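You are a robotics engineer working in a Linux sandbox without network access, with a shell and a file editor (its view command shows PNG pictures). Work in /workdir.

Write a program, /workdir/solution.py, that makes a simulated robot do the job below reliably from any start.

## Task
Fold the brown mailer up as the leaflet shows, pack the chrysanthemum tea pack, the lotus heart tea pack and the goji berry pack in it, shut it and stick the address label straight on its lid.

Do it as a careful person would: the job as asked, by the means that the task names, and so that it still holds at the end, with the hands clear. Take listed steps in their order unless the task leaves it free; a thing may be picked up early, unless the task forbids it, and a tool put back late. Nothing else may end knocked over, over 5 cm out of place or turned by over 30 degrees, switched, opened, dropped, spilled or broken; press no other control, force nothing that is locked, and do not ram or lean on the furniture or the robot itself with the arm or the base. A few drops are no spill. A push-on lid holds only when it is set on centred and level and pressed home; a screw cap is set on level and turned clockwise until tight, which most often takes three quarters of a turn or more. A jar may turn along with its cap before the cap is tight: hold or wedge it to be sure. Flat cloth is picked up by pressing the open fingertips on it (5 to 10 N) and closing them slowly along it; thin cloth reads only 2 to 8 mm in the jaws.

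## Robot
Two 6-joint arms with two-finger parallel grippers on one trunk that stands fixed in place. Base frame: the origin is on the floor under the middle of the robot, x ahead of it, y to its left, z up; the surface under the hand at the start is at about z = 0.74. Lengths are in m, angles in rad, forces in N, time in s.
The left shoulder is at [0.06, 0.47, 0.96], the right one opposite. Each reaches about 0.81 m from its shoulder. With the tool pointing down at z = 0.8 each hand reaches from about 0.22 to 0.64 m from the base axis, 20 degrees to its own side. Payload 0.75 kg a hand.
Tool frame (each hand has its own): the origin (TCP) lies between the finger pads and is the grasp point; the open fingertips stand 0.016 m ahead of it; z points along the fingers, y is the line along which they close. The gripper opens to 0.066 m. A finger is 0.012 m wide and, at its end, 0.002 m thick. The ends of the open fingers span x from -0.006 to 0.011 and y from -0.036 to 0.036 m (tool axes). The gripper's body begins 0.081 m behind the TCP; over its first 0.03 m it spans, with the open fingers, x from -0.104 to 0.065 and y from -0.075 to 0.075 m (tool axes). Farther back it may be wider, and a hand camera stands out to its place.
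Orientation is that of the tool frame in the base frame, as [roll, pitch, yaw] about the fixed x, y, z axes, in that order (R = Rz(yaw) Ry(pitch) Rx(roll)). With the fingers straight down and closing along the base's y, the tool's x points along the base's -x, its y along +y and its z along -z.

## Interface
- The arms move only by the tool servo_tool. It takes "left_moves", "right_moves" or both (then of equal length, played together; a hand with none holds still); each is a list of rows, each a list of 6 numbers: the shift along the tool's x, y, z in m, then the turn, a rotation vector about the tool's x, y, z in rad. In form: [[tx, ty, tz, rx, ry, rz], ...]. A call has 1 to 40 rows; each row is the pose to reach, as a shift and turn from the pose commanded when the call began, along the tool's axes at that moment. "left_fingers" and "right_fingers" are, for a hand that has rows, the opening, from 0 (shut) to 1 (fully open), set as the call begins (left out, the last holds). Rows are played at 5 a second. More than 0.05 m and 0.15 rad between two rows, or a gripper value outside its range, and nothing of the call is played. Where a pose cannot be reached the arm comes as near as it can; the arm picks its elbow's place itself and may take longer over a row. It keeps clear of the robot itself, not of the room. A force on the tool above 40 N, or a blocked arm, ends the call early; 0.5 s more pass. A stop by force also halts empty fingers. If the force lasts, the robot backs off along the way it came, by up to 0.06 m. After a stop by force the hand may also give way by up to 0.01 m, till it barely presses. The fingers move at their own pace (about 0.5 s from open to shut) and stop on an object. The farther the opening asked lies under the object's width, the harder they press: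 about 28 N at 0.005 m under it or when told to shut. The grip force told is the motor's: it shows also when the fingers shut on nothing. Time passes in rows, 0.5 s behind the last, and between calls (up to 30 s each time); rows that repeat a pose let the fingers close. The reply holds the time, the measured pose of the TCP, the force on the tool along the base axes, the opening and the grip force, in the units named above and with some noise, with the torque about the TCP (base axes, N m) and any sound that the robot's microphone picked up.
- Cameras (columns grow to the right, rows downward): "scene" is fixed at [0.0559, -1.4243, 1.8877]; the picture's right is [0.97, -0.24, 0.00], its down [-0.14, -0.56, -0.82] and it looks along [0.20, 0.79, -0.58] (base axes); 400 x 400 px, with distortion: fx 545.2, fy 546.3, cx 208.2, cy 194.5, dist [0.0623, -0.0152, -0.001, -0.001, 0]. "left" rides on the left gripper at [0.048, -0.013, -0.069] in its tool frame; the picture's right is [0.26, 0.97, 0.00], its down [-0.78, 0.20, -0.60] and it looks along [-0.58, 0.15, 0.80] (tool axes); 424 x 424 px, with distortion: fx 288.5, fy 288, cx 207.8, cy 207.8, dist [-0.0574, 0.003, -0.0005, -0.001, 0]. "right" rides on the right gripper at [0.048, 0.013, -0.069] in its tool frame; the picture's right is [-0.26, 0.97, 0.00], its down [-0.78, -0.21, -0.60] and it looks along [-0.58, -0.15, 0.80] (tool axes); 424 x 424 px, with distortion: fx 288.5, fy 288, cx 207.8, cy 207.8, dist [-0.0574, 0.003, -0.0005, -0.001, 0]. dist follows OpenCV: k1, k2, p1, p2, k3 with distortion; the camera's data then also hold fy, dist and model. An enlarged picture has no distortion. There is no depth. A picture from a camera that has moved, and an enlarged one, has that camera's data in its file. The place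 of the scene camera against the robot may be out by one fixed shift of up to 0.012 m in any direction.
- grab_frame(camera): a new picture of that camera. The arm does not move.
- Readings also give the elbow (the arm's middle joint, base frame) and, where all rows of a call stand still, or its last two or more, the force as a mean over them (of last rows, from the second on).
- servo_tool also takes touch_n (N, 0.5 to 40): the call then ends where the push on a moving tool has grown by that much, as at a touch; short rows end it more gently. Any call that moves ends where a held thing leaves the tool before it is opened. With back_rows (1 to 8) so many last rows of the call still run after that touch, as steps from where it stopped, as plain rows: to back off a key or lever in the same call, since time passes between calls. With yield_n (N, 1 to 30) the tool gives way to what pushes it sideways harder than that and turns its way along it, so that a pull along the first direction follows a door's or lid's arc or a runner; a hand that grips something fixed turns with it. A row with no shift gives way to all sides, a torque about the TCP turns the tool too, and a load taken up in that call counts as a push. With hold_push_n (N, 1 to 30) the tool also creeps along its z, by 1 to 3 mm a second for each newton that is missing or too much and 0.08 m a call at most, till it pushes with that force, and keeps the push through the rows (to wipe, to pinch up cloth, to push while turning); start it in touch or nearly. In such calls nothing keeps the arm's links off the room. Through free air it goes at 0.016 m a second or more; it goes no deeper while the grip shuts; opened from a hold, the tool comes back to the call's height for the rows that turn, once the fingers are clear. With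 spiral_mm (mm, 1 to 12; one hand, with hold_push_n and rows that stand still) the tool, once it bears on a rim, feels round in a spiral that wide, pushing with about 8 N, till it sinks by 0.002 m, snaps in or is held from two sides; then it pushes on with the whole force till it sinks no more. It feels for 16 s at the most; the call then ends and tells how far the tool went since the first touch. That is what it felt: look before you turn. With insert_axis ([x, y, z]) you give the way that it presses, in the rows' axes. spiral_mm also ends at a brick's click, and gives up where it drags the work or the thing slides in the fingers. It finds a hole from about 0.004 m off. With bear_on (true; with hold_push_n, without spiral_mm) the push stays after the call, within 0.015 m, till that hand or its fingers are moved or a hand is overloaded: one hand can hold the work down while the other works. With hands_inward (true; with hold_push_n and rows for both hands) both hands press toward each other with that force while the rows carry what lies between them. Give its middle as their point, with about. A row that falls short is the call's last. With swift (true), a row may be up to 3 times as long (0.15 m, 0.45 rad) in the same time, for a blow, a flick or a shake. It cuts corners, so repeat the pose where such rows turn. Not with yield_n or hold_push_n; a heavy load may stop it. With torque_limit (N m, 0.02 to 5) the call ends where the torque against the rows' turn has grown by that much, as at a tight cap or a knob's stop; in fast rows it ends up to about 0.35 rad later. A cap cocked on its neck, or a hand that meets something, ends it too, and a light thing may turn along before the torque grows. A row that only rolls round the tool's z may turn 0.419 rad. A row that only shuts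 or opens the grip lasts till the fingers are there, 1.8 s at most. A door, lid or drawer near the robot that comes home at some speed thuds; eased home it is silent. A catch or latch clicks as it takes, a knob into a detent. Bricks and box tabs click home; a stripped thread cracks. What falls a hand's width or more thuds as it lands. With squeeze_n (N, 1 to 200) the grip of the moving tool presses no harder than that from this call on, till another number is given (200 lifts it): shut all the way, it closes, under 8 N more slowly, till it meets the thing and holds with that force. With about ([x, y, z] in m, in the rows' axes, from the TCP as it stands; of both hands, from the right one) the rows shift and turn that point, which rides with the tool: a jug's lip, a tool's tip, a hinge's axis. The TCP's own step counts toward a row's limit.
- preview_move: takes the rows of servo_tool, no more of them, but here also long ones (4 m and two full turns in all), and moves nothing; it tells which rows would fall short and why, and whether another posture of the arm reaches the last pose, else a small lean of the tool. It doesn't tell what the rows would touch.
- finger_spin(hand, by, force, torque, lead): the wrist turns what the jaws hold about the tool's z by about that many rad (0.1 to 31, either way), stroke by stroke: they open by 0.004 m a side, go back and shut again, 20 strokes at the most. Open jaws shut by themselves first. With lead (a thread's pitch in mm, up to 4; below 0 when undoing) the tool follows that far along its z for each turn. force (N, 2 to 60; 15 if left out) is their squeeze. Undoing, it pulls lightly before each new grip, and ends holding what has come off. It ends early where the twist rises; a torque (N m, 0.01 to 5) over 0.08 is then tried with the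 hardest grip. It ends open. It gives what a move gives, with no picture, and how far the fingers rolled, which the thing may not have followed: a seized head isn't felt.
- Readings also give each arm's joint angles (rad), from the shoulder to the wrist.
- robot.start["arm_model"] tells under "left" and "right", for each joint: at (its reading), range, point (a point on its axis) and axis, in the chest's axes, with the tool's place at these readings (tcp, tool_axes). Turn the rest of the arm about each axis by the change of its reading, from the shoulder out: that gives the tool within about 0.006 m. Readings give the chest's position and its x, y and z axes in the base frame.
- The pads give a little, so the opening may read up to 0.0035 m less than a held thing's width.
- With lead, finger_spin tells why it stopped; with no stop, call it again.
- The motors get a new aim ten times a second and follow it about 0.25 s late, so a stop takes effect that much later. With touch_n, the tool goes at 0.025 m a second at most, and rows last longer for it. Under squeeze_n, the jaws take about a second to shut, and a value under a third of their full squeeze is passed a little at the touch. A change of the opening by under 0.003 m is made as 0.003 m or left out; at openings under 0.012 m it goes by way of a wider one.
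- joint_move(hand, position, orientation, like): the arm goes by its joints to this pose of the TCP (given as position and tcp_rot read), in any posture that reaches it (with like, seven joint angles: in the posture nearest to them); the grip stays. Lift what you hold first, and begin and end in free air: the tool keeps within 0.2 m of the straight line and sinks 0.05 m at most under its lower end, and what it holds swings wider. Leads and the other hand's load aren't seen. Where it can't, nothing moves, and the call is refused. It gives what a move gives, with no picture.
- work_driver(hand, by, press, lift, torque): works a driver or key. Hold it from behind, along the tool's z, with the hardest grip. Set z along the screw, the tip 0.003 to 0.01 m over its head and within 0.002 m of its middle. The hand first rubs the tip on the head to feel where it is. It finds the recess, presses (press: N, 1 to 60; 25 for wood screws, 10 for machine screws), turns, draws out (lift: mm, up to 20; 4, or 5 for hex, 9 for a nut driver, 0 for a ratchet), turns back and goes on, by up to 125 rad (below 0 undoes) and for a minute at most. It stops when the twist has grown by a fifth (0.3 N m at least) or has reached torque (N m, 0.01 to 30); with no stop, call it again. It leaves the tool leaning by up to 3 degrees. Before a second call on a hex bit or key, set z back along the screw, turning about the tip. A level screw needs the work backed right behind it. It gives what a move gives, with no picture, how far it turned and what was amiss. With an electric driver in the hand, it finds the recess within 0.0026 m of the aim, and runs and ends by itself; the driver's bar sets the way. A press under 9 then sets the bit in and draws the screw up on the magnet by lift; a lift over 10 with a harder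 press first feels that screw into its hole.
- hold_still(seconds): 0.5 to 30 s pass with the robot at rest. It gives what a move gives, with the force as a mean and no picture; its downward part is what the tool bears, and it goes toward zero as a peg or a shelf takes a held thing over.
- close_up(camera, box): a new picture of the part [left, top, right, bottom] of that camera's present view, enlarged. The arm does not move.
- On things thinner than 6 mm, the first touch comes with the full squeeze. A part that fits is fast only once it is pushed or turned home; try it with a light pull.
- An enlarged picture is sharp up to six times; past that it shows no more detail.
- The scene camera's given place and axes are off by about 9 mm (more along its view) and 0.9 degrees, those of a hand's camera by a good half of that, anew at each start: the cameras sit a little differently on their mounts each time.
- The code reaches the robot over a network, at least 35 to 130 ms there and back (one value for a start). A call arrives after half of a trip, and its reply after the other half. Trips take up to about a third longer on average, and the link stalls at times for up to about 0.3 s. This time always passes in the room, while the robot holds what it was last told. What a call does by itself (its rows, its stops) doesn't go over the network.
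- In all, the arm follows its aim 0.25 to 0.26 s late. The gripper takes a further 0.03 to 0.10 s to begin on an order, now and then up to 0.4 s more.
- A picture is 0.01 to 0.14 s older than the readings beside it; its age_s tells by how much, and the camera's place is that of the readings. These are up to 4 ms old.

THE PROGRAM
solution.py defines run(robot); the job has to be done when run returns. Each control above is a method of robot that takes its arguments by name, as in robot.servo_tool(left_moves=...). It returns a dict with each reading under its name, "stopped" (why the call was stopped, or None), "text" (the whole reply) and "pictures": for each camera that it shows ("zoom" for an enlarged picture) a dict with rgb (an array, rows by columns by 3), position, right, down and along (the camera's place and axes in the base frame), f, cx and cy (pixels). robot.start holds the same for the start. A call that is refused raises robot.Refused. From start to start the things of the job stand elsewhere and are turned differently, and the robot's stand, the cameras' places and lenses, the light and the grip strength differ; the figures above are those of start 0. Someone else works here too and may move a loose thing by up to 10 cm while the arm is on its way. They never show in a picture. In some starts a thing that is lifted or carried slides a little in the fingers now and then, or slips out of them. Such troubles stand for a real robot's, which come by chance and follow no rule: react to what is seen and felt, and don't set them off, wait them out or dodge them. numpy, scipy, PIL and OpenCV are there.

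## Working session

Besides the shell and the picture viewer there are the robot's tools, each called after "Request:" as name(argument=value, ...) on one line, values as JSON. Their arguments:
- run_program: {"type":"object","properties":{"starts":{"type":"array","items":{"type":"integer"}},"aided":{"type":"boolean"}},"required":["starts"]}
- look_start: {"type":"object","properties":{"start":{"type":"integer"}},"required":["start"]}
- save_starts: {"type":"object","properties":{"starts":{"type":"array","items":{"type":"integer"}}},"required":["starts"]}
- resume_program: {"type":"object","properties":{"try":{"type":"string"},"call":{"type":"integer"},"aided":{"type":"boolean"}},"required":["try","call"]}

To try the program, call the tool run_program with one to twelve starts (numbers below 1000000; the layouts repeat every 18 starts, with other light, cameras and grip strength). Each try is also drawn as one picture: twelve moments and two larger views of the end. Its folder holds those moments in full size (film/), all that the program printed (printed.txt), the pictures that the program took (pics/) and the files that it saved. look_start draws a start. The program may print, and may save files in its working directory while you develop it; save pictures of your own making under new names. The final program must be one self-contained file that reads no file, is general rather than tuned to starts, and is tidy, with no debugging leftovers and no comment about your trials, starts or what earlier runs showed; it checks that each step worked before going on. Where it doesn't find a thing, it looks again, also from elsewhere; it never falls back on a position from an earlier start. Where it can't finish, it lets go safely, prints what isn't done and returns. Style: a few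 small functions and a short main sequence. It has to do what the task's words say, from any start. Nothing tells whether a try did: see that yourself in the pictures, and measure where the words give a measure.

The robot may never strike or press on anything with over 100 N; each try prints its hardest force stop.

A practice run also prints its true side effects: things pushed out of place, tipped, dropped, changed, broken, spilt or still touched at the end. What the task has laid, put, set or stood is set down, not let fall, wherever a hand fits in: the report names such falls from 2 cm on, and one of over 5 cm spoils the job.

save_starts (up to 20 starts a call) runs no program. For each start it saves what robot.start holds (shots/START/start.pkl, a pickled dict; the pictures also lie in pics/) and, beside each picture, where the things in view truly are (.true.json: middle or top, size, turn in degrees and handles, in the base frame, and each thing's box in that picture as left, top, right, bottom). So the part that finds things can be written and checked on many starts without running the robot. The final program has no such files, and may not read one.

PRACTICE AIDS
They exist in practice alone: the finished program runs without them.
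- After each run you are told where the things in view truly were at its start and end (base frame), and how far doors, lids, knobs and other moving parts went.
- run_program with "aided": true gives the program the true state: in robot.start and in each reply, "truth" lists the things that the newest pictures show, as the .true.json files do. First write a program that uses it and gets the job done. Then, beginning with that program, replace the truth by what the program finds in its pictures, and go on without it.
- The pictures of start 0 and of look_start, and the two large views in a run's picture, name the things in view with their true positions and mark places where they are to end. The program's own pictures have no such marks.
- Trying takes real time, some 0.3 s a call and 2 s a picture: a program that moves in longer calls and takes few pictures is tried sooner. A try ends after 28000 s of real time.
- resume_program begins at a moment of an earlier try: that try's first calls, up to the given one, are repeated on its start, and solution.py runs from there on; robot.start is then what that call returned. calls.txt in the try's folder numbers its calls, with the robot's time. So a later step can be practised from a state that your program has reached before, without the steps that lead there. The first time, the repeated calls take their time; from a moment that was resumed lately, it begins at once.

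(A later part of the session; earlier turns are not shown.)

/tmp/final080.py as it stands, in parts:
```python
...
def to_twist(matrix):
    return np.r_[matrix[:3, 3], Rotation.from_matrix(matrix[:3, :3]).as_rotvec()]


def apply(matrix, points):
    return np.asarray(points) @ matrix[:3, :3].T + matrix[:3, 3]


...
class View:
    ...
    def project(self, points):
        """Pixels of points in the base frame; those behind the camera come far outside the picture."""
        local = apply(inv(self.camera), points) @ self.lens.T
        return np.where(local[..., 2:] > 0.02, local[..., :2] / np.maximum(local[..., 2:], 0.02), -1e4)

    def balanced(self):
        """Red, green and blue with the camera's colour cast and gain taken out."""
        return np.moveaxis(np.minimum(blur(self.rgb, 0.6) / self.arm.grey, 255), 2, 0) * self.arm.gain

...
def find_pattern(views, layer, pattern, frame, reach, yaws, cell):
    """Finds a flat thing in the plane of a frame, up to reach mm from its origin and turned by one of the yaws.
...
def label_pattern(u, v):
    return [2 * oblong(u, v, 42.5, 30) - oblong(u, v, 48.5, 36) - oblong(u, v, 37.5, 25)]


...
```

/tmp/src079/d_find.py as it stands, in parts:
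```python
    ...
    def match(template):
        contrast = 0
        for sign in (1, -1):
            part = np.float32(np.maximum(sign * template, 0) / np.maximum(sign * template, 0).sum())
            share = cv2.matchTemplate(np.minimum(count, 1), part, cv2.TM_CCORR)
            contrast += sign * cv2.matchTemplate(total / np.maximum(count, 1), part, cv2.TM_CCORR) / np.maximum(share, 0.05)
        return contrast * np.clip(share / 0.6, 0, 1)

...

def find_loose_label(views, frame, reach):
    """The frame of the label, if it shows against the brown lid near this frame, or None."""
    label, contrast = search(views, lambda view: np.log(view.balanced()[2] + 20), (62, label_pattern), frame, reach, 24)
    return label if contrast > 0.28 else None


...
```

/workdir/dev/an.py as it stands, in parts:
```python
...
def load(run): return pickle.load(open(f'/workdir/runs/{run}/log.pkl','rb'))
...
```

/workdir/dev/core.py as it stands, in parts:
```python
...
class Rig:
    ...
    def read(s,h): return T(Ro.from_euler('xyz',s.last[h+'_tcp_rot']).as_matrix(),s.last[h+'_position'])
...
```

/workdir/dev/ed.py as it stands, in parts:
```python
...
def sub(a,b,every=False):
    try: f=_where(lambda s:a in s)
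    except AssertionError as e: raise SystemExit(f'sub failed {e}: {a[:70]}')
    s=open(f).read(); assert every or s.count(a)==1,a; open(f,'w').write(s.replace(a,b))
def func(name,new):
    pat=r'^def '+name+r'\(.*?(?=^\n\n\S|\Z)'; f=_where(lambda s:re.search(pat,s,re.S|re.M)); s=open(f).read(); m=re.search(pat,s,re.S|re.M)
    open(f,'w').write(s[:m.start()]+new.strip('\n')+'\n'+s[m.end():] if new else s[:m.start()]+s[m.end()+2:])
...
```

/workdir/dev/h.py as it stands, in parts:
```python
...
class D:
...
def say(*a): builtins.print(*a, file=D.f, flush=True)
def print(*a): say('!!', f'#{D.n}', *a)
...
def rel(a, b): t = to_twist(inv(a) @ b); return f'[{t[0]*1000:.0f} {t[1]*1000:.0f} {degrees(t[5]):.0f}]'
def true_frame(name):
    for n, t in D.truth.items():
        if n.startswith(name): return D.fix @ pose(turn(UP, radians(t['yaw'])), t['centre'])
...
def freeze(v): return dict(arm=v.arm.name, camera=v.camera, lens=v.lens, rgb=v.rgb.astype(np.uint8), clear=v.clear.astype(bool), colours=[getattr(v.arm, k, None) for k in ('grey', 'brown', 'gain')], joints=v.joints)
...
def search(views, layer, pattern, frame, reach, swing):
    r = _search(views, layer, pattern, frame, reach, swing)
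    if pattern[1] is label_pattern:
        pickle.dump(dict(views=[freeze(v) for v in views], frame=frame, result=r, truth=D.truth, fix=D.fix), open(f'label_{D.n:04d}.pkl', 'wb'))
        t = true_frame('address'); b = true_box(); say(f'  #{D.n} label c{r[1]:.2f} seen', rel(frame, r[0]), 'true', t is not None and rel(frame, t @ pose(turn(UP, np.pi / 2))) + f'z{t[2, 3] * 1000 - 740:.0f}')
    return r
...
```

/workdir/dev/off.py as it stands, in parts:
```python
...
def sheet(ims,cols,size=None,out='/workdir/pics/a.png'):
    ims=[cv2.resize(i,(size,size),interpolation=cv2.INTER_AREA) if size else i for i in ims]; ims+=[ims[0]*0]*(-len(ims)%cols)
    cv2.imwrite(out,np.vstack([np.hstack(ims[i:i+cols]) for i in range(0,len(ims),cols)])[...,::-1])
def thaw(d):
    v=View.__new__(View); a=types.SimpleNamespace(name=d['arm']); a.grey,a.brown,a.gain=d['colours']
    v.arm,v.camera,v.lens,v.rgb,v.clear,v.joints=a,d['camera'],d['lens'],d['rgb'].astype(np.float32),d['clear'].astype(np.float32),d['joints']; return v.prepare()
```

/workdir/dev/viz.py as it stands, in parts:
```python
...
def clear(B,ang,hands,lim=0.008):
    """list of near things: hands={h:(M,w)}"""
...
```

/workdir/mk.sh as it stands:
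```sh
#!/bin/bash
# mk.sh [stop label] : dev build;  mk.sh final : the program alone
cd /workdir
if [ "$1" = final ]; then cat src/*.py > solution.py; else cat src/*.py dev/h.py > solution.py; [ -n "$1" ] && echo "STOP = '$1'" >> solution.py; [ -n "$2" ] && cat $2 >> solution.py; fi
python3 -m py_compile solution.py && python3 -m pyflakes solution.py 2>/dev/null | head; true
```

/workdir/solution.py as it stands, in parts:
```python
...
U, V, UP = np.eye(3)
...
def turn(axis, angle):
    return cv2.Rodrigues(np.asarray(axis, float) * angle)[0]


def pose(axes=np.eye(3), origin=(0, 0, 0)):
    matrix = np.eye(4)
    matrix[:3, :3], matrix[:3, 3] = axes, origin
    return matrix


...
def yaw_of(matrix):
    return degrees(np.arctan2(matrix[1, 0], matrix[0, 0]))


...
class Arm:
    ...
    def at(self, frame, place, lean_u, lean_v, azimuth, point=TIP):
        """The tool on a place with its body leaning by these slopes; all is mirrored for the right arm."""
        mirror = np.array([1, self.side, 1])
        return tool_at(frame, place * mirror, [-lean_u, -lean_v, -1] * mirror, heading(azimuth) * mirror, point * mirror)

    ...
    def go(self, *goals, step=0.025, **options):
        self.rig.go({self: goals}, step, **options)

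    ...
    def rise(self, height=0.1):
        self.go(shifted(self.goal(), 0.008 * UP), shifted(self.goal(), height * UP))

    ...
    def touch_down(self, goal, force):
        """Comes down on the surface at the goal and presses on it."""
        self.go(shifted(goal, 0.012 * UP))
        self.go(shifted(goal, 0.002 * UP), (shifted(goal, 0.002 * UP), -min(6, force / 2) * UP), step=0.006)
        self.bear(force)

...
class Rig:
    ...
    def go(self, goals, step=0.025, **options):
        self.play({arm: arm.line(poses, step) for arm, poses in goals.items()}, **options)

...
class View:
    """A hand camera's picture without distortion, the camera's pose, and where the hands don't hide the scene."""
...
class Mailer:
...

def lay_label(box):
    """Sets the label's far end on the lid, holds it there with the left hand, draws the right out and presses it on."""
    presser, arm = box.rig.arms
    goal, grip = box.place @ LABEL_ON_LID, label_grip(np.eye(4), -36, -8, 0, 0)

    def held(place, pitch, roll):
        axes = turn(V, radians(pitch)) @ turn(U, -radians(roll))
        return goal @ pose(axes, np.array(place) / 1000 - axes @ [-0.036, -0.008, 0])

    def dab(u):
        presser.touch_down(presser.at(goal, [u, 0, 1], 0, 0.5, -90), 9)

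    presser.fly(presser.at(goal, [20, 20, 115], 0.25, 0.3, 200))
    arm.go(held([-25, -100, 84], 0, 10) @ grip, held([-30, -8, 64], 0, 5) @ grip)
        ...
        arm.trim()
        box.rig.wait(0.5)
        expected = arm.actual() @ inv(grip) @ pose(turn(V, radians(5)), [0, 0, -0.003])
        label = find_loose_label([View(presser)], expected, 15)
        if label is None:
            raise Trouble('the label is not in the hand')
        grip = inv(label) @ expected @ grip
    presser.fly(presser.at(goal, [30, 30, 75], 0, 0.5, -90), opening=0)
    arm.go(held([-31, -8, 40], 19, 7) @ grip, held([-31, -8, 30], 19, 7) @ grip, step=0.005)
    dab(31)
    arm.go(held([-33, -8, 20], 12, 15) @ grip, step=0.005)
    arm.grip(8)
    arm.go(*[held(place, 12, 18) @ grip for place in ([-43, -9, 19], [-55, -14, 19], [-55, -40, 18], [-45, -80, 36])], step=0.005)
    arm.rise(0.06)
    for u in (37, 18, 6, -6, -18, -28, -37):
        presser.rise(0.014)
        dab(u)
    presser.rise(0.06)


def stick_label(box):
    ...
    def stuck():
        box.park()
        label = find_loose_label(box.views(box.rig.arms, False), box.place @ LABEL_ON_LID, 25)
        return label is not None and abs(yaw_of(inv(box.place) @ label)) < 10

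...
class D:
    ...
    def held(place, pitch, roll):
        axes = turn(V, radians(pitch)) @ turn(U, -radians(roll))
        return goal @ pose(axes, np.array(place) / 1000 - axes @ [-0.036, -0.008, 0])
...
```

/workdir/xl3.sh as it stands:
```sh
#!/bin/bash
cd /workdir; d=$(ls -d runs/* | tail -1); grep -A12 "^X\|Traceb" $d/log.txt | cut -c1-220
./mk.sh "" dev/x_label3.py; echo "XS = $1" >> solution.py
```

```bash
cd /workdir; ./xl3.sh "[]"; head -20 dev/off.py
```

```text
X A 8 B [7 -1 2]z85t22 [6 -2 7]z84t43 [4 -2 6]z82t37 free[6 0 3]z82t17
X B 8 B [6 0 3]z82t17 [4 -1 4]z82t35 free[6 0 3]z82t18
X A 5 B [6 0 2]z85t22 [5 -1 8]z84t42 [4 -0 7]z81t37 free[4 1 3]z82t16
X B 5 B [4 1 3]z82t17 [3 -0 6]z81t35 free[4 1 3]z82t17
X A -14 B [6 1 2]z86t23 [7 -0 -5]z88t53 [4 -0 -6]z86t45 free[5 0 2]z81t16
X B -14 B [5 0 2]z81t16 [4 -0 -1]z81t37 free[6 0 2]z81t16
X A 3 B [8 -0 2]z86t23 [6 -1 2]z85t46 [4 -1 1]z81t32 free[5 0 2]z81t16
X B -11 B [5 0 2]z81t16 [3 1 -1]z81t36 free[5 0 2]z81t16
X B 2 B [5 0 2]z81t16 [4 -0 4]z81t33 free[5 0 2]z82t16
X B -7 B [5 0 2]z82t17 [3 1 -1]z82t38 free[3 1 -1]z82t39
X B -3 B [3 1 -1]z82t39 [3 1 -1]z82t41 free[3 1 -1]z82t41
"""offline helpers: load the src modules, rebuild views from logs"""
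import glob,pickle,sys,time,types
exec(''.join(open(f).read() for f in sorted(glob.glob('/workdir/src/*.py'))))
np.set_printoptions(precision=2,suppress=True,linewidth=220)
class FakeRig:
    def call(s,name,**k): return s.next
def fake_arm(name,reply):
    r=FakeRig(); r.reply=reply; r.next=None; return Arm(r,name,1 if name=='left' else -1)
def fake_rig(reply):
    r=FakeRig(); r.reply=reply; r.next=None; r.arms=r.left,r.right=Arm(r,'left',1),Arm(r,'right',-1); r.left.other,r.right.other=r.right,r.left; return r
def fake_view(arm,reply,pic):
    arm.rig.reply=reply; arm.rig.next={'pictures':{arm.name:pic}}; return View(arm)
def overlay(view,base,angles,reach=2,scale=1):
    im=cv2.resize(view.rgb.astype(np.uint8),None,fx=scale,fy=scale); p,P,n,f,s,sc=match_edges(view,base,angles,reach)
    for q,a in zip(view.project(P),sc): cv2.circle(im,tuple(np.int32((q+.5)*scale)),1,(0,255,0) if a>0 else (255,0,0) if a<0 else (0,120,255),-1)
    return im
def sheet(ims,cols,size=None,out='/workdir/pics/a.png'):
    ims=[cv2.resize(i,(size,size),interpolation=cv2.INTER_AREA) if size else i for i in ims]; ims+=[ims[0]*0]*(-len(ims)%cols)
    cv2.imwrite(out,np.vstack([np.hstack(ims[i:i+cols]) for i in range(0,len(ims),cols)])[...,::-1])
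def thaw(d):
```

```bash
cd /workdir; cat > dev/tw.py <<'E'
exec(open('/workdir/dev/off.py').read())
def corner_pattern(u, v):
    return [label_pattern(u, v)[0] * (u > 32) * (v < -2)]
ims=[]
for p in sorted(glob.glob(f'/workdir/runs/{sys.argv[1]}*/tw_*.pkl')):
    d=pickle.load(open(p,'rb')); v=thaw(d['view'])
    f,c=find_pattern([v],lambda view: np.log(view.balanced()[2] + 20),(62,corner_pattern),d['goal'],15,np.arange(-14,14.1,1),0.5 if 0 else 1)
    t=to_twist(inv(d['goal'])@f); print(p[-22:],d['lab'],f'c{c:.2f} {t[0]*1000:.0f} {t[1]*1000:.0f} yaw {degrees(t[5]):.1f}')
    im=(v.rgb*(0.6+0.4*v.clear[...,None])).astype(np.uint8)
    cv2.polylines(im,[np.int32(v.project(apply(f,np.array([[30,-30,0],[42.5,-30,0],[42.5,0,0]])/1000)))],False,(255,0,0)); ims.append(im[:260,80:340])
sheet(ims[:16],4,out='/tmp/v.png')
E
python3 dev/tw.py 095
```

```text
5_start302/tw_0608.pkl [6 -2 7]z84t43 c1.07 0 -8 yaw 6.0
5_start302/tw_0610.pkl [4 -2 6]z82t37 c1.22 0 -7 yaw 4.0
5_start302/tw_0617.pkl [4 -1 4]z82t35 c1.13 -1 -6 yaw 4.0
5_start302/tw_0623.pkl [5 -1 8]z84t42 c1.17 -1 -7 yaw 8.0
5_start302/tw_0625.pkl [4 -0 7]z81t37 c1.30 -1 -5 yaw 6.0
5_start302/tw_0632.pkl [3 -0 6]z81t35 c1.28 -2 -6 yaw 6.0
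5_start302/tw_0639.pkl [7 -0 -5]z88t53 c0.96 -2 5 yaw -5.0
5_start302/tw_0641.pkl [4 -0 -6]z86t45 c0.97 0 9 yaw -11.0
5_start302/tw_0647.pkl [4 -0 -1]z81t37 c0.91 -2 3 yaw -3.0
5_start302/tw_0653.pkl [6 -1 2]z85t46 c0.95 -1 -3 yaw 1.0
5_start302/tw_0655.pkl [4 -1 1]z81t32 c0.97 -2 -4 yaw 3.0
5_start302/tw_0661.pkl [3 1 -1]z81t36 c0.97 -2 3 yaw -3.0
5_start302/tw_0668.pkl [4 -0 4]z81t33 c1.31 -1 -5 yaw 4.0
5_start302/tw_0674.pkl [3 1 -1]z82t38 c0.94 -4 0 yaw 2.0
5_start302/tw_0680.pkl [3 1 -1]z82t41 c0.89 -5 -0 yaw 2.0
```

View /tmp/v.png

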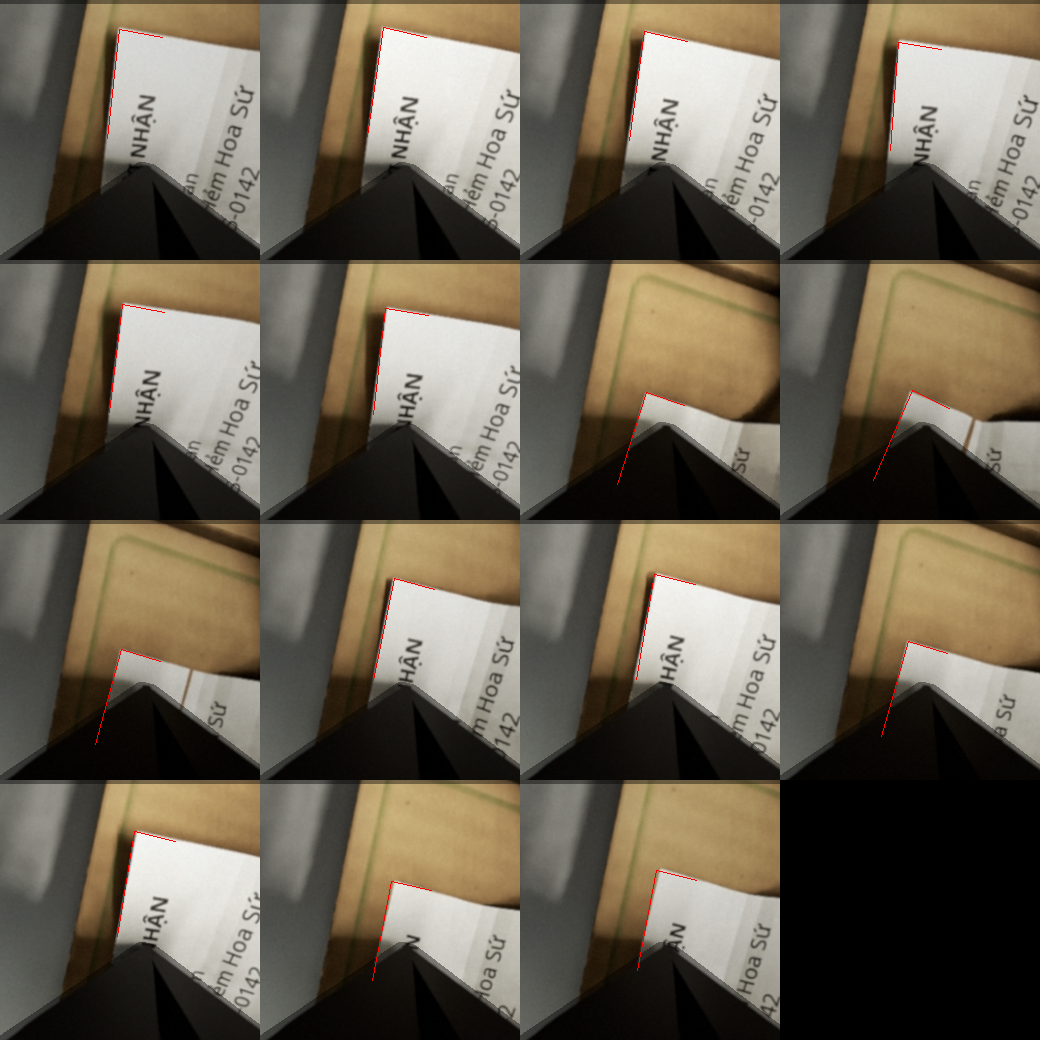

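```bash
cd /workdir; cat > /tmp/e.py <<'E'
from ed import *
func('find_loose_label', '''def blueness(view):
    """A layer in which the white label is bright and the brown card dark."""
    return np.log(view.balanced()[2] + 20)


def find_loose_label(views, frame, reach):
    """The frame of the label, if it shows against the brown lid near this frame, or None."""
    label, contrast = search(views, blueness, (62, label_pattern), frame, reach, 24)
    return label if contrast > 0.28 else None


def label_twist(view, frame):
    """By how many degrees the label's far end, as seen beside the finger that holds it down, is turned from a frame."""
    def far_corner(u, v):
        return [label_pattern(u, v)[0] * (u > 32) * (v < -2)]

    corner, contrast = find_pattern([view], blueness, (62, far_corner), frame, 15, np.arange(-14, 15), 1)
    return yaw_of(inv(frame) @ corner) if contrast > 0.28 else 0
''')
sub("""    def dab(u):
        presser.touch_down(presser.at(goal, [u, 0, 1], 0, 0.5, -90), 9)

""", "")
sub("""def lay_label(box):
""", '''def dab(arm, frame, u, v=-5):
    arm.touch_down(arm.at(frame, [u, v, 1], 0, 0.5, -90), 10)


def pin_label(arm, goal):
    """Holds the label's far end down. Pressed beside its middle it twists; it is then let spring back and pressed anew."""
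    v = -6
    for _ in range(2):
        dab(arm, goal, 33, v)
        twist = label_twist(View(arm), goal)
        if abs(twist) < 3.5:
            return
        arm.rise(0.014)
        v -= 5 * np.sign(twist)
    dab(arm, goal, 33, v)


def lay_label(box):
''')
sub("""    arm.go(held([-31, -8, 40], 19, 7) @ grip, held([-31, -8, 30], 19, 7) @ grip, step=0.005)
    dab(31)
    arm.go(held([-33, -8, 20], 12, 15) @ grip, step=0.005)
""", """    arm.go(held([-32, -8, 40], 17, 8) @ grip, held([-33, -8, 20], 12, 15) @ grip, step=0.005)
    pin_label(presser, goal)
""")
sub("""        presser.rise(0.014)
        dab(u)
""", """        presser.rise(0.014)
        dab(presser, goal, u)
""")
sub("abs(yaw_of(inv(box.place) @ label)) < 10", "abs(yaw_of(inv(box.place) @ label)) < 6")
E
PYTHONPATH=$PYTHONPATH:dev python3 /tmp/e.py; cat >> dev/h.py <<'E'
_twist = label_twist
def label_twist(view, frame):
    r = _twist(view, frame); t = true_frame('address')
    lab = t is not None and rel(frame, t @ pose(turn(UP, np.pi / 2)))
    pickle.dump(dict(view=freeze(view), goal=frame, lab=lab), open(f'tw_{D.n:04d}.pkl', 'wb')); say(f'  #{D.n} twist {r:.0f} true', lab)
    return r
E
cat > xl.sh <<'E'
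#!/bin/bash
# xl.sh DV : show the last label experiment, build the next with this aiming error
cd /workdir; d=$(ls -d runs/* | tail -1); tail -1 $d/solution.py; grep -A400 -m1 "touch_down<dab" $d/trace.txt | awk '/lab\[/{match($0,/lab\[[^]]*\]z[0-9]*t[0-9]*/); s=substr($0,RSTART+3,RLENGTH-3); if (s!=o) printf " %s%s", substr($2,1,1), s; o=s} END{print ""}'; grep -A12 Traceb $d/log.txt; grep "!!\|twist\|label c" $d/log.txt
./mk.sh; sed -i "s/(frame, \[u, v, 1\]/(frame, [u, v + ($1), 1]/" solution.py; echo "MARKS = ()  # $1" >> solution.py
E
./xl.sh 0 > /dev/null; grep -n "v + (0)" solution.py; diff /tmp/src079/d_find.py src/d_find.py | head -40
```

```text
1775:    arm.touch_down(arm.at(frame, [u, v + (0), 1], 0, 0.5, -90), 10)
97a98,102
> def blueness(view):
>     """A layer in which the white label is bright and the brown card dark."""
>     return np.log(view.balanced()[2] + 20)
> 
> 
100c105
<     label, contrast = search(views, lambda view: np.log(view.balanced()[2] + 20), (62, label_pattern), frame, reach, 24)
---
>     label, contrast = search(views, blueness, (62, label_pattern), frame, reach, 24)
101a107,115
> 
> 
> def label_twist(view, frame):
>     """By how many degrees the label's far end, as seen beside the finger that holds it down, is turned from a frame."""
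>     def far_corner(u, v):
>         return [label_pattern(u, v)[0] * (u > 32) * (v < -2)]
> 
>     corner, contrast = find_pattern([view], blueness, (62, far_corner), frame, 15, np.arange(-14, 15), 1)
>     return yaw_of(inv(frame) @ corner) if contrast > 0.28 else 0
```

Request:
resume_program(try="083_start302", call=573, aided=true)

```text
start 302: the program ran to its end; ended at 1095 s after 67 calls; force stops 0; side effects: none; picture: runs/096_start302/film.png
truly, at the start (base frame, m): brown mailer middle [0.298, -0.014, 0.741], turned -102.0 degrees; chrysanthemum tea pack middle [0.44, 0.478, 0.756], turned -162.0 degrees; brown mailer inside top [0.302, -0.015, 0.743], turned -102.0 degrees; lotus heart tea pack middle [0.463, 0.393, 0.756], turned -169.0 degrees; goji berry pack middle [0.486, 0.308, 0.756], turned -163.0 degrees; address label middle [0.322, -0.411, 0.815], turned -72.0 degrees; tea board middle [0.463, 0.393, 0.744], turned -165.0 degrees; brown mailer left inner wall middle [0.341, 0.184, 0.742], turned to -0.0 degrees (shut 90.0, open 0.0); brown mailer left wall top middle [0.334, 0.149, 0.742], turned to -0.0 degrees (shut 90.0, open 0.0); brown mailer front wall middle [0.209, 0.006, 0.741], turned to 0.0 degrees (shut 90.0, open 0.0); brown mailer back wall middle [0.388, -0.033, 0.741], turned to -0.0 degrees (shut 90.0, open 0.0); brown mailer left outer wall middle [0.326, 0.114, 0.741], turned to 0.0 degrees (shut 90.0, open 0.0); brown mailer right outer wall middle [0.27, -0.142, 0.741], turned to 0.0 degrees (shut 90.0, open 0.0); brown mailer left front ear middle [0.236, 0.124, 0.741], turned to -0.0 degrees (shut 90.0, open 0.0); brown mailer right front ear middle [0.184, -0.113, 0.741], turned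 to -0.0 degrees (shut 90.0, open 0.0); brown mailer right back ear middle [0.36, -0.151, 0.741], turned to 0.0 degrees (shut 90.0, open 0.0)
truly, at the end (base frame, m): address label middle [0.314, -0.013, 0.806], turned -77.0 degrees; brown mailer left wall top middle [0.288, 0.096, 0.806], turned to 90.5 degrees (shut 90.0, open 0.0); brown mailer right wall top middle [0.33, -0.089, 0.806], turned to 91.3 degrees (shut 90.0, open 0.0); brown mailer left outer wall middle [0.288, 0.1, 0.774], turned to 89.6 degrees (shut 90.0, open 0.0); brown mailer left lid wing middle [0.291, 0.087, 0.78], turned to 93.5 degrees (shut 90.0, open 0.0); brown mailer left inner wall middle [0.289, 0.093, 0.774], turned to 88.9 degrees (shut 90.0, open 0.0); brown mailer right front ear middle [0.298, -0.096, 0.773], turned to 89.5 degrees (shut 90.0, open 0.0); brown mailer right lid wing middle [0.329, -0.081, 0.78], turned to 90.3 degrees (shut 90.0, open 0.0); brown mailer right outer wall middle [0.331, -0.093, 0.774], turned to 89.6 degrees (shut 90.0, open 0.0); brown mailer right inner wall middle [0.329, -0.086, 0.774], turned to 88.1 degrees (shut 90.0, open 0.0); brown mailer front wall middle [0.251, -0.009, 0.774], turned to 89.4 degrees (shut 90.0, open 0.0); brown mailer tuck flap middle [0.254, -0.009, 0.773], turned to 88.3 degrees (shut 90.0, open 0.0); brown mailer lid middle [0.31, 0.004, 0.804], turned to 91.3 degrees (shut 90.0, open 0.0); brown mailer back wall middle [0.366, 0.016, 0.774], turned to 91.0 degrees (shut 90.0, open 0.0); label feeder middle [0.361, -0.394, 0.777], turned -71.0 degrees; tea board middle [0.463, 0.393, 0.744], turned -165.0 degrees
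truly, parts that move: brown mailer left inner wall turns from 90 (shut) to 0 (open) degrees: -0 at the start, -0 to 88.9 on the way, 88.9 at the end; brown mailer left wall top turns from 90 (shut) to 0 (open) degrees: -0 at the start, -0 to 90.5 on the way, 90.5 at the end; brown mailer front wall turns from 90 (shut) to 0 (open) degrees: 0 at the start, 0 to 89.4 on the way, 89.4 at the end; brown mailer back wall turns from 90 (shut) to 0 (open) degrees: -0 at the start, -0 to 91.2 on the way, 91 at the end; brown mailer left outer wall turns from 90 (shut) to 0 (open) degrees: 0 at the start, 0 to 89.6 on the way, 89.6 at the end; brown mailer right outer wall turns from 90 (shut) to 0 (open) degrees: 0 at the start, 0 to 89.6 on the way, 89.6 at the end; brown mailer left front ear turns from 90 (shut) to 0 (open) degrees: -0 at the start, -0 to -0 on the way, -0 at the end; brown mailer right front ear turns from 90 (shut) to 0 (open) degrees: -0 at the start, -0 to 89.7 on the way, 89.5 at the end
```

```bash
cd /workdir; ./xl.sh 11
```

```text
MARKS = ()  # 0
 t[6 3 3]z82t16 t[5 3 -0]z82t30 b[4 3 -0]z81t40 g[3 3 -0]z80t27 l[1 2 -0]z68t4 r[1 2 -0]z66t2 r[0 3 -0]z66t2 r[0 4 -0]z66t2
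  #595 label c0.88 seen [-1 5 2] true [-0 5 2]z110
  #598 label c0.86 seen [0 0 0] true [0 0 2]z98
  #604 twist 2 true [2 4 -0]
  #640 label c0.45 seen [-3 4 0] true [-2 5 -0]z66
```

Request:
resume_program(try="083_start302", call=573, aided=true)

```text
start 302: the program ran to its end; ended at 1111 s after 78 calls; force stops 0; side effects: none; picture: runs/097_start302/film.png
truly, at the start (base frame, m): brown mailer middle [0.298, -0.014, 0.741], turned -102.0 degrees; chrysanthemum tea pack middle [0.44, 0.478, 0.756], turned -162.0 degrees; brown mailer inside top [0.302, -0.015, 0.743], turned -102.0 degrees; lotus heart tea pack middle [0.463, 0.393, 0.756], turned -169.0 degrees; goji berry pack middle [0.486, 0.308, 0.756], turned -163.0 degrees; address label middle [0.322, -0.411, 0.815], turned -72.0 degrees; tea board middle [0.463, 0.393, 0.744], turned -165.0 degrees; brown mailer left inner wall middle [0.341, 0.184, 0.742], turned to -0.0 degrees (shut 90.0, open 0.0); brown mailer left wall top middle [0.334, 0.149, 0.742], turned to -0.0 degrees (shut 90.0, open 0.0); brown mailer front wall middle [0.209, 0.006, 0.741], turned to 0.0 degrees (shut 90.0, open 0.0); brown mailer back wall middle [0.388, -0.033, 0.741], turned to -0.0 degrees (shut 90.0, open 0.0); brown mailer left outer wall middle [0.326, 0.114, 0.741], turned to 0.0 degrees (shut 90.0, open 0.0); brown mailer right outer wall middle [0.27, -0.142, 0.741], turned to 0.0 degrees (shut 90.0, open 0.0); brown mailer left front ear middle [0.236, 0.124, 0.741], turned to -0.0 degrees (shut 90.0, open 0.0); brown mailer right front ear middle [0.184, -0.113, 0.741], turned to -0.0 degrees (shut 90.0, open 0.0); brown mailer right back ear middle [0.36, -0.151, 0.741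], turned to 0.0 degrees (shut 90.0, open 0.0)
truly, at the end (base frame, m): address label middle [0.312, -0.012, 0.806], turned -77.0 degrees; brown mailer left wall top middle [0.286, 0.099, 0.806], turned to 90.5 degrees (shut 90.0, open 0.0); brown mailer right wall top middle [0.328, -0.086, 0.806], turned to 91.3 degrees (shut 90.0, open 0.0); brown mailer left outer wall middle [0.285, 0.103, 0.774], turned to 89.6 degrees (shut 90.0, open 0.0); brown mailer right front ear middle [0.296, -0.094, 0.773], turned to 89.5 degrees (shut 90.0, open 0.0); brown mailer left lid wing middle [0.289, 0.09, 0.78], turned to 93.5 degrees (shut 90.0, open 0.0); brown mailer left inner wall middle [0.287, 0.096, 0.774], turned to 88.9 degrees (shut 90.0, open 0.0); brown mailer right lid wing middle [0.327, -0.078, 0.78], turned to 90.3 degrees (shut 90.0, open 0.0); brown mailer right outer wall middle [0.329, -0.09, 0.774], turned to 89.6 degrees (shut 90.0, open 0.0); brown mailer right inner wall middle [0.327, -0.083, 0.774], turned to 88.1 degrees (shut 90.0, open 0.0); brown mailer front wall middle [0.249, -0.007, 0.774], turned to 89.4 degrees (shut 90.0, open 0.0); brown mailer lid middle [0.307, 0.007, 0.804], turned to 91.3 degrees (shut 90.0, open 0.0); brown mailer back wall middle [0.364, 0.019, 0.774], turned to 91.0 degrees (shut 90.0, open 0.0); label feeder middle [0.358, -0.393, 0.777], turned -74.0 degrees; tea board middle [0.463, 0.393, 0.744], turned -165.0 degrees
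truly, parts that move: brown mailer left inner wall turns from 90 (shut) to 0 (open) degrees: -0 at the start, -0 to 88.9 on the way, 88.9 at the end; brown mailer left wall top turns from 90 (shut) to 0 (open) degrees: -0 at the start, -0 to 90.5 on the way, 90.5 at the end; brown mailer front wall turns from 90 (shut) to 0 (open) degrees: 0 at the start, 0 to 89.4 on the way, 89.4 at the end; brown mailer back wall turns from 90 (shut) to 0 (open) degrees: -0 at the start, -0 to 91.2 on the way, 91 at the end; brown mailer left outer wall turns from 90 (shut) to 0 (open) degrees: 0 at the start, 0 to 89.6 on the way, 89.6 at the end; brown mailer right outer wall turns from 90 (shut) to 0 (open) degrees: 0 at the start, 0 to 89.6 on the way, 89.6 at the end; brown mailer left front ear turns from 90 (shut) to 0 (open) degrees: -0 at the start, -0 to -0 on the way, -0 at the end; brown mailer right front ear turns from 90 (shut) to 0 (open) degrees: -0 at the start, -0 to 89.7 on the way, 89.5 at the end
```

```bash
cd /workdir; ./xl.sh -8
```

```text
MARKS = ()  # 11
 t[6 0 3]z82t16 t[5 0 3]z81t28 b[5 0 3]z81t32 r[6 1 3]z82t17 t[7 1 3]z82t17 t[6 1 1]z82t31 b[5 1 -0]z82t39 b[5 0 -0]z82t43 r[5 0 -0]z82t44 t[5 0 -0]z82t45 t[5 0 -0]z82t46 g[4 2 -0]z82t37 l[1 0 -0]z68t3 r[0 3 -0]z66t2 r[0 4 -0]z66t2 r[-1 4 -0]z66t2 r[-0 5 -0]z66t2 r[-1 5 -0]z66t2
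  #595 label c0.84 seen [-0 7 -1] true [0 8 -1]z109
  #598 label c0.84 seen [-0 0 0] true [-0 1 3]z98
  #604 twist 4 true [3 2 3]
  #610 twist 4 true [3 2 -0]
  #651 label c0.46 seen [-4 6 0] true [-3 6 -0]z66
```

Request:
resume_program(try="083_start302", call=573, aided=true)

```text
start 302: the program ran to its end; ended at 1100 s after 71 calls; force stops 0; side effects: none; picture: runs/098_start302/film.png
truly, at the start (base frame, m): brown mailer middle [0.298, -0.014, 0.741], turned -102.0 degrees; chrysanthemum tea pack middle [0.44, 0.478, 0.756], turned -162.0 degrees; brown mailer inside top [0.302, -0.015, 0.743], turned -102.0 degrees; lotus heart tea pack middle [0.463, 0.393, 0.756], turned -169.0 degrees; goji berry pack middle [0.486, 0.308, 0.756], turned -163.0 degrees; address label middle [0.322, -0.411, 0.815], turned -72.0 degrees; tea board middle [0.463, 0.393, 0.744], turned -165.0 degrees; brown mailer left inner wall middle [0.341, 0.184, 0.742], turned to -0.0 degrees (shut 90.0, open 0.0); brown mailer left wall top middle [0.334, 0.149, 0.742], turned to -0.0 degrees (shut 90.0, open 0.0); brown mailer front wall middle [0.209, 0.006, 0.741], turned to 0.0 degrees (shut 90.0, open 0.0); brown mailer back wall middle [0.388, -0.033, 0.741], turned to -0.0 degrees (shut 90.0, open 0.0); brown mailer left outer wall middle [0.326, 0.114, 0.741], turned to 0.0 degrees (shut 90.0, open 0.0); brown mailer right outer wall middle [0.27, -0.142, 0.741], turned to 0.0 degrees (shut 90.0, open 0.0); brown mailer left front ear middle [0.236, 0.124, 0.741], turned to -0.0 degrees (shut 90.0, open 0.0); brown mailer right front ear middle [0.184, -0.113, 0.741], turned to -0.0 degrees (shut 90.0, open 0.0); brown mailer right back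 ear middle [0.36, -0.151, 0.741], turned to 0.0 degrees (shut 90.0, open 0.0)
truly, at the end (base frame, m): address label middle [0.313, -0.01, 0.806], turned -79.0 degrees; brown mailer left wall top middle [0.288, 0.099, 0.806], turned to 90.5 degrees (shut 90.0, open 0.0); brown mailer right wall top middle [0.33, -0.087, 0.806], turned to 91.3 degrees (shut 90.0, open 0.0); brown mailer left outer wall middle [0.287, 0.102, 0.774], turned to 89.6 degrees (shut 90.0, open 0.0); brown mailer left lid wing middle [0.291, 0.09, 0.78], turned to 93.5 degrees (shut 90.0, open 0.0); brown mailer left inner wall middle [0.289, 0.095, 0.774], turned to 88.9 degrees (shut 90.0, open 0.0); brown mailer right front ear middle [0.297, -0.094, 0.773], turned to 89.5 degrees (shut 90.0, open 0.0); brown mailer right lid wing middle [0.329, -0.078, 0.78], turned to 90.3 degrees (shut 90.0, open 0.0); brown mailer right outer wall middle [0.33, -0.09, 0.774], turned to 89.6 degrees (shut 90.0, open 0.0); brown mailer right inner wall middle [0.329, -0.083, 0.774], turned to 88.1 degrees (shut 90.0, open 0.0); brown mailer front wall middle [0.251, -0.007, 0.774], turned to 89.4 degrees (shut 90.0, open 0.0); brown mailer lid middle [0.309, 0.006, 0.804], turned to 91.3 degrees (shut 90.0, open 0.0); brown mailer tuck flap middle [0.254, -0.006, 0.773], turned to 88.3 degrees (shut 90.0, open 0.0); brown mailer back wall middle [0.366, 0.019, 0.774], turned to 91.0 degrees (shut 90.0, open 0.0); label feeder middle [0.36, -0.393, 0.777], turned -72.0 degrees; tea board middle [0.463, 0.393, 0.744], turned -165.0 degrees
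truly, parts that move: brown mailer left inner wall turns from 90 (shut) to 0 (open) degrees: -0 at the start, -0 to 88.9 on the way, 88.9 at the end; brown mailer left wall top turns from 90 (shut) to 0 (open) degrees: -0 at the start, -0 to 90.5 on the way, 90.5 at the end; brown mailer front wall turns from 90 (shut) to 0 (open) degrees: 0 at the start, 0 to 89.4 on the way, 89.4 at the end; brown mailer back wall turns from 90 (shut) to 0 (open) degrees: -0 at the start, -0 to 91.2 on the way, 91 at the end; brown mailer left outer wall turns from 90 (shut) to 0 (open) degrees: 0 at the start, 0 to 89.6 on the way, 89.6 at the end; brown mailer right outer wall turns from 90 (shut) to 0 (open) degrees: 0 at the start, 0 to 89.6 on the way, 89.6 at the end; brown mailer left front ear turns from 90 (shut) to 0 (open) degrees: -0 at the start, -0 to -0 on the way, -0 at the end; brown mailer right front ear turns from 90 (shut) to 0 (open) degrees: -0 at the start, -0 to 89.7 on the way, 89.5 at the end
```

```bash
cd /workdir; ./xl.sh 0
```

```text
MARKS = ()  # -8
 t[5 2 2]z82t16 t[4 3 -0]z82t30 b[4 3 -1]z81t40 b[4 3 -2]z81t41 g[3 3 -2]z80t30 l[0 4 -2]z70t7 r[0 4 -2]z69t7 r[0 4 -2]z66t2 r[1 4 -2]z66t2 r[-0 6 -2]z66t2 r[-0 7 -2]z66t2
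  #595 label c0.89 seen [0 7 -0] true [1 7 -0]z111
  #600 label c0.86 seen [-0 0 -0] true [-0 0 2]z99
  #607 twist -3 true [2 4 -2]
  #644 label c0.45 seen [-3 8 -1] true [-2 8 -2]z66
```

```bash
cd /workdir && ls && cat mk.sh && wc -l src/* && cat /tmp/m.py
```

```text
__pycache__
dev
f.sh
geo.py
last.sh
lg.sh
mk.sh
mont.py
odd.sh
pics
runs
shots
solution.py
src
start0
xl.sh
xl3.sh
#!/bin/bash
# mk.sh [stop label] : dev build;  mk.sh final : the program alone
cd /workdir
if [ "$1" = final ]; then cat src/*.py > solution.py; else cat src/*.py dev/h.py > solution.py; [ -n "$1" ] && echo "STOP = '$1'" >> solution.py; [ -n "$2" ] && cat $2 >> solution.py; fi
python3 -m py_compile solution.py && python3 -m pyflakes solution.py 2>/dev/null | head; true
  385 src/a_motion.py
  101 src/b_model.py
  264 src/c_track.py
  231 src/d_find.py
  634 src/e_fold.py
  252 src/f_main.py
 1867 total
import numpy as np
R={300:((.319,-.028,-91),(.321,.088),(.321,-.103),(.322,-.008)),
301:((.325,-.021,-89),(.321,.094),(.327,-.096),(.325,-.001)),
302:((.328,-.028,-77),(.310,.095),(.330,-.094),(.321,.001)),
303:((.327,-.020,-88),(.321,.096),(.329,-.095),(.326,.001)),
304:((.328,-.030,-89),(.327,.085),(.331,-.105),(.330,-.010)),
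305:((.325,-.031,-86),(.317,.084),(.332,-.106),(.325,-.011)),
306:((.317,-.032,-87),(.311,.084),(.324,-.106),(.318,-.011)),
307:((.315,-.032,-90),(.317,.079),(.318,-.111),(.318,-.016)),
308:((.330,-.033,-89),(.326,.082),(.327,-.109),(.327,-.014)),
309:((.319,-.029,-89),(.317,.088),(.320,-.103),(.319,-.008)),
310:((.322,-.027,-84),(.311,.089),(.329,-.100),(.321,-.006)),
311:((.313,-.042,-86),(.304,.073),(.319,-.117),(.312,-.022))}
for s,(l,a,b,m) in R.items():
    d=np.array(b)-a; yaw=np.degrees(np.arctan2(d[1],d[0])); d/=np.linalg.norm(d); u=np.array([-d[1],d[0]]); o=np.array(l[:2])-m
    print(s, f'angle {l[2]-yaw:+.1f}  u {o@u*1000:+.0f}  v {-o@d*1000:+.0f}')
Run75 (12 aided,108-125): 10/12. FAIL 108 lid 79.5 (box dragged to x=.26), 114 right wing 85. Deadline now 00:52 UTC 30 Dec
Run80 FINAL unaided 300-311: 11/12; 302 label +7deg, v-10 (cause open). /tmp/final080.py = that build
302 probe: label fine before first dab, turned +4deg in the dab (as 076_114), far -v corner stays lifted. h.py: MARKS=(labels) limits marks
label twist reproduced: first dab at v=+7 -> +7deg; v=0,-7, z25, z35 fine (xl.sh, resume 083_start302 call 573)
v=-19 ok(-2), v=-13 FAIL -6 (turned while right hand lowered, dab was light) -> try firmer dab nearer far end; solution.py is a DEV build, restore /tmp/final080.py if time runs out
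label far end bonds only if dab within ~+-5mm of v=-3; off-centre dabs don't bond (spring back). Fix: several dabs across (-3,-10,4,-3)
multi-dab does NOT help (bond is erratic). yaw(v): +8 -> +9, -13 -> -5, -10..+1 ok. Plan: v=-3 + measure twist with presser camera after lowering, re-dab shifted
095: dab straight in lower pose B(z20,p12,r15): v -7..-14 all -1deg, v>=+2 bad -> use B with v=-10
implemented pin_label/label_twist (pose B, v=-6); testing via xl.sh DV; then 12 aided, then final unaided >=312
```

```bash
cd /workdir && diff -r /tmp/src079 src | head -250
```

```text
diff -r /tmp/src079/d_find.py src/d_find.py
97a98,102
> def blueness(view):
>     """A layer in which the white label is bright and the brown card dark."""
>     return np.log(view.balanced()[2] + 20)
> 
> 
100c105
<     label, contrast = search(views, lambda view: np.log(view.balanced()[2] + 20), (62, label_pattern), frame, reach, 24)
---
>     label, contrast = search(views, blueness, (62, label_pattern), frame, reach, 24)
101a107,115
> 
> 
> def label_twist(view, frame):
>     """By how many degrees the label's far end, as seen beside the finger that holds it down, is turned from a frame."""
>     def far_corner(u, v):
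>         return [label_pattern(u, v)[0] * (u > 32) * (v < -2)]
> 
>     corner, contrast = find_pattern([view], blueness, (62, far_corner), frame, 15, np.arange(-14, 15), 1)
>     return yaw_of(inv(frame) @ corner) if contrast > 0.28 else 0
diff -r /tmp/src079/f_main.py src/f_main.py
158a159,175
> def dab(arm, frame, u, v=-5):
>     arm.touch_down(arm.at(frame, [u, v, 1], 0, 0.5, -90), 10)
> 
> 
> def pin_label(arm, goal):
>     """Holds the label's far end down. Pressed beside its middle it twists; it is then let spring back and pressed anew."""
>     v = -6
>     for _ in range(2):
>         dab(arm, goal, 33, v)
>         twist = label_twist(View(arm), goal)
>         if abs(twist) < 3.5:
>             return
>         arm.rise(0.014)
>         v -= 5 * np.sign(twist)
>     dab(arm, goal, 33, v)
> 
> 
168,170d184
<     def dab(u):
<         presser.touch_down(presser.at(goal, [u, 0, 1], 0, 0.5, -90), 9)
< 
183,185c197,198
<     arm.go(held([-31, -8, 40], 19, 7) @ grip, held([-31, -8, 30], 19, 7) @ grip, step=0.005)
<     dab(31)
<     arm.go(held([-33, -8, 20], 12, 15) @ grip, step=0.005)
---
>     arm.go(held([-32, -8, 40], 17, 8) @ grip, held([-33, -8, 20], 12, 15) @ grip, step=0.005)
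>     pin_label(presser, goal)
191c204
<         dab(u)
---
>         dab(presser, goal, u)
203c216
<         return label is not None and abs(yaw_of(inv(box.place) @ label)) < 10
---
>         return label is not None and abs(yaw_of(inv(box.place) @ label)) < 6
```

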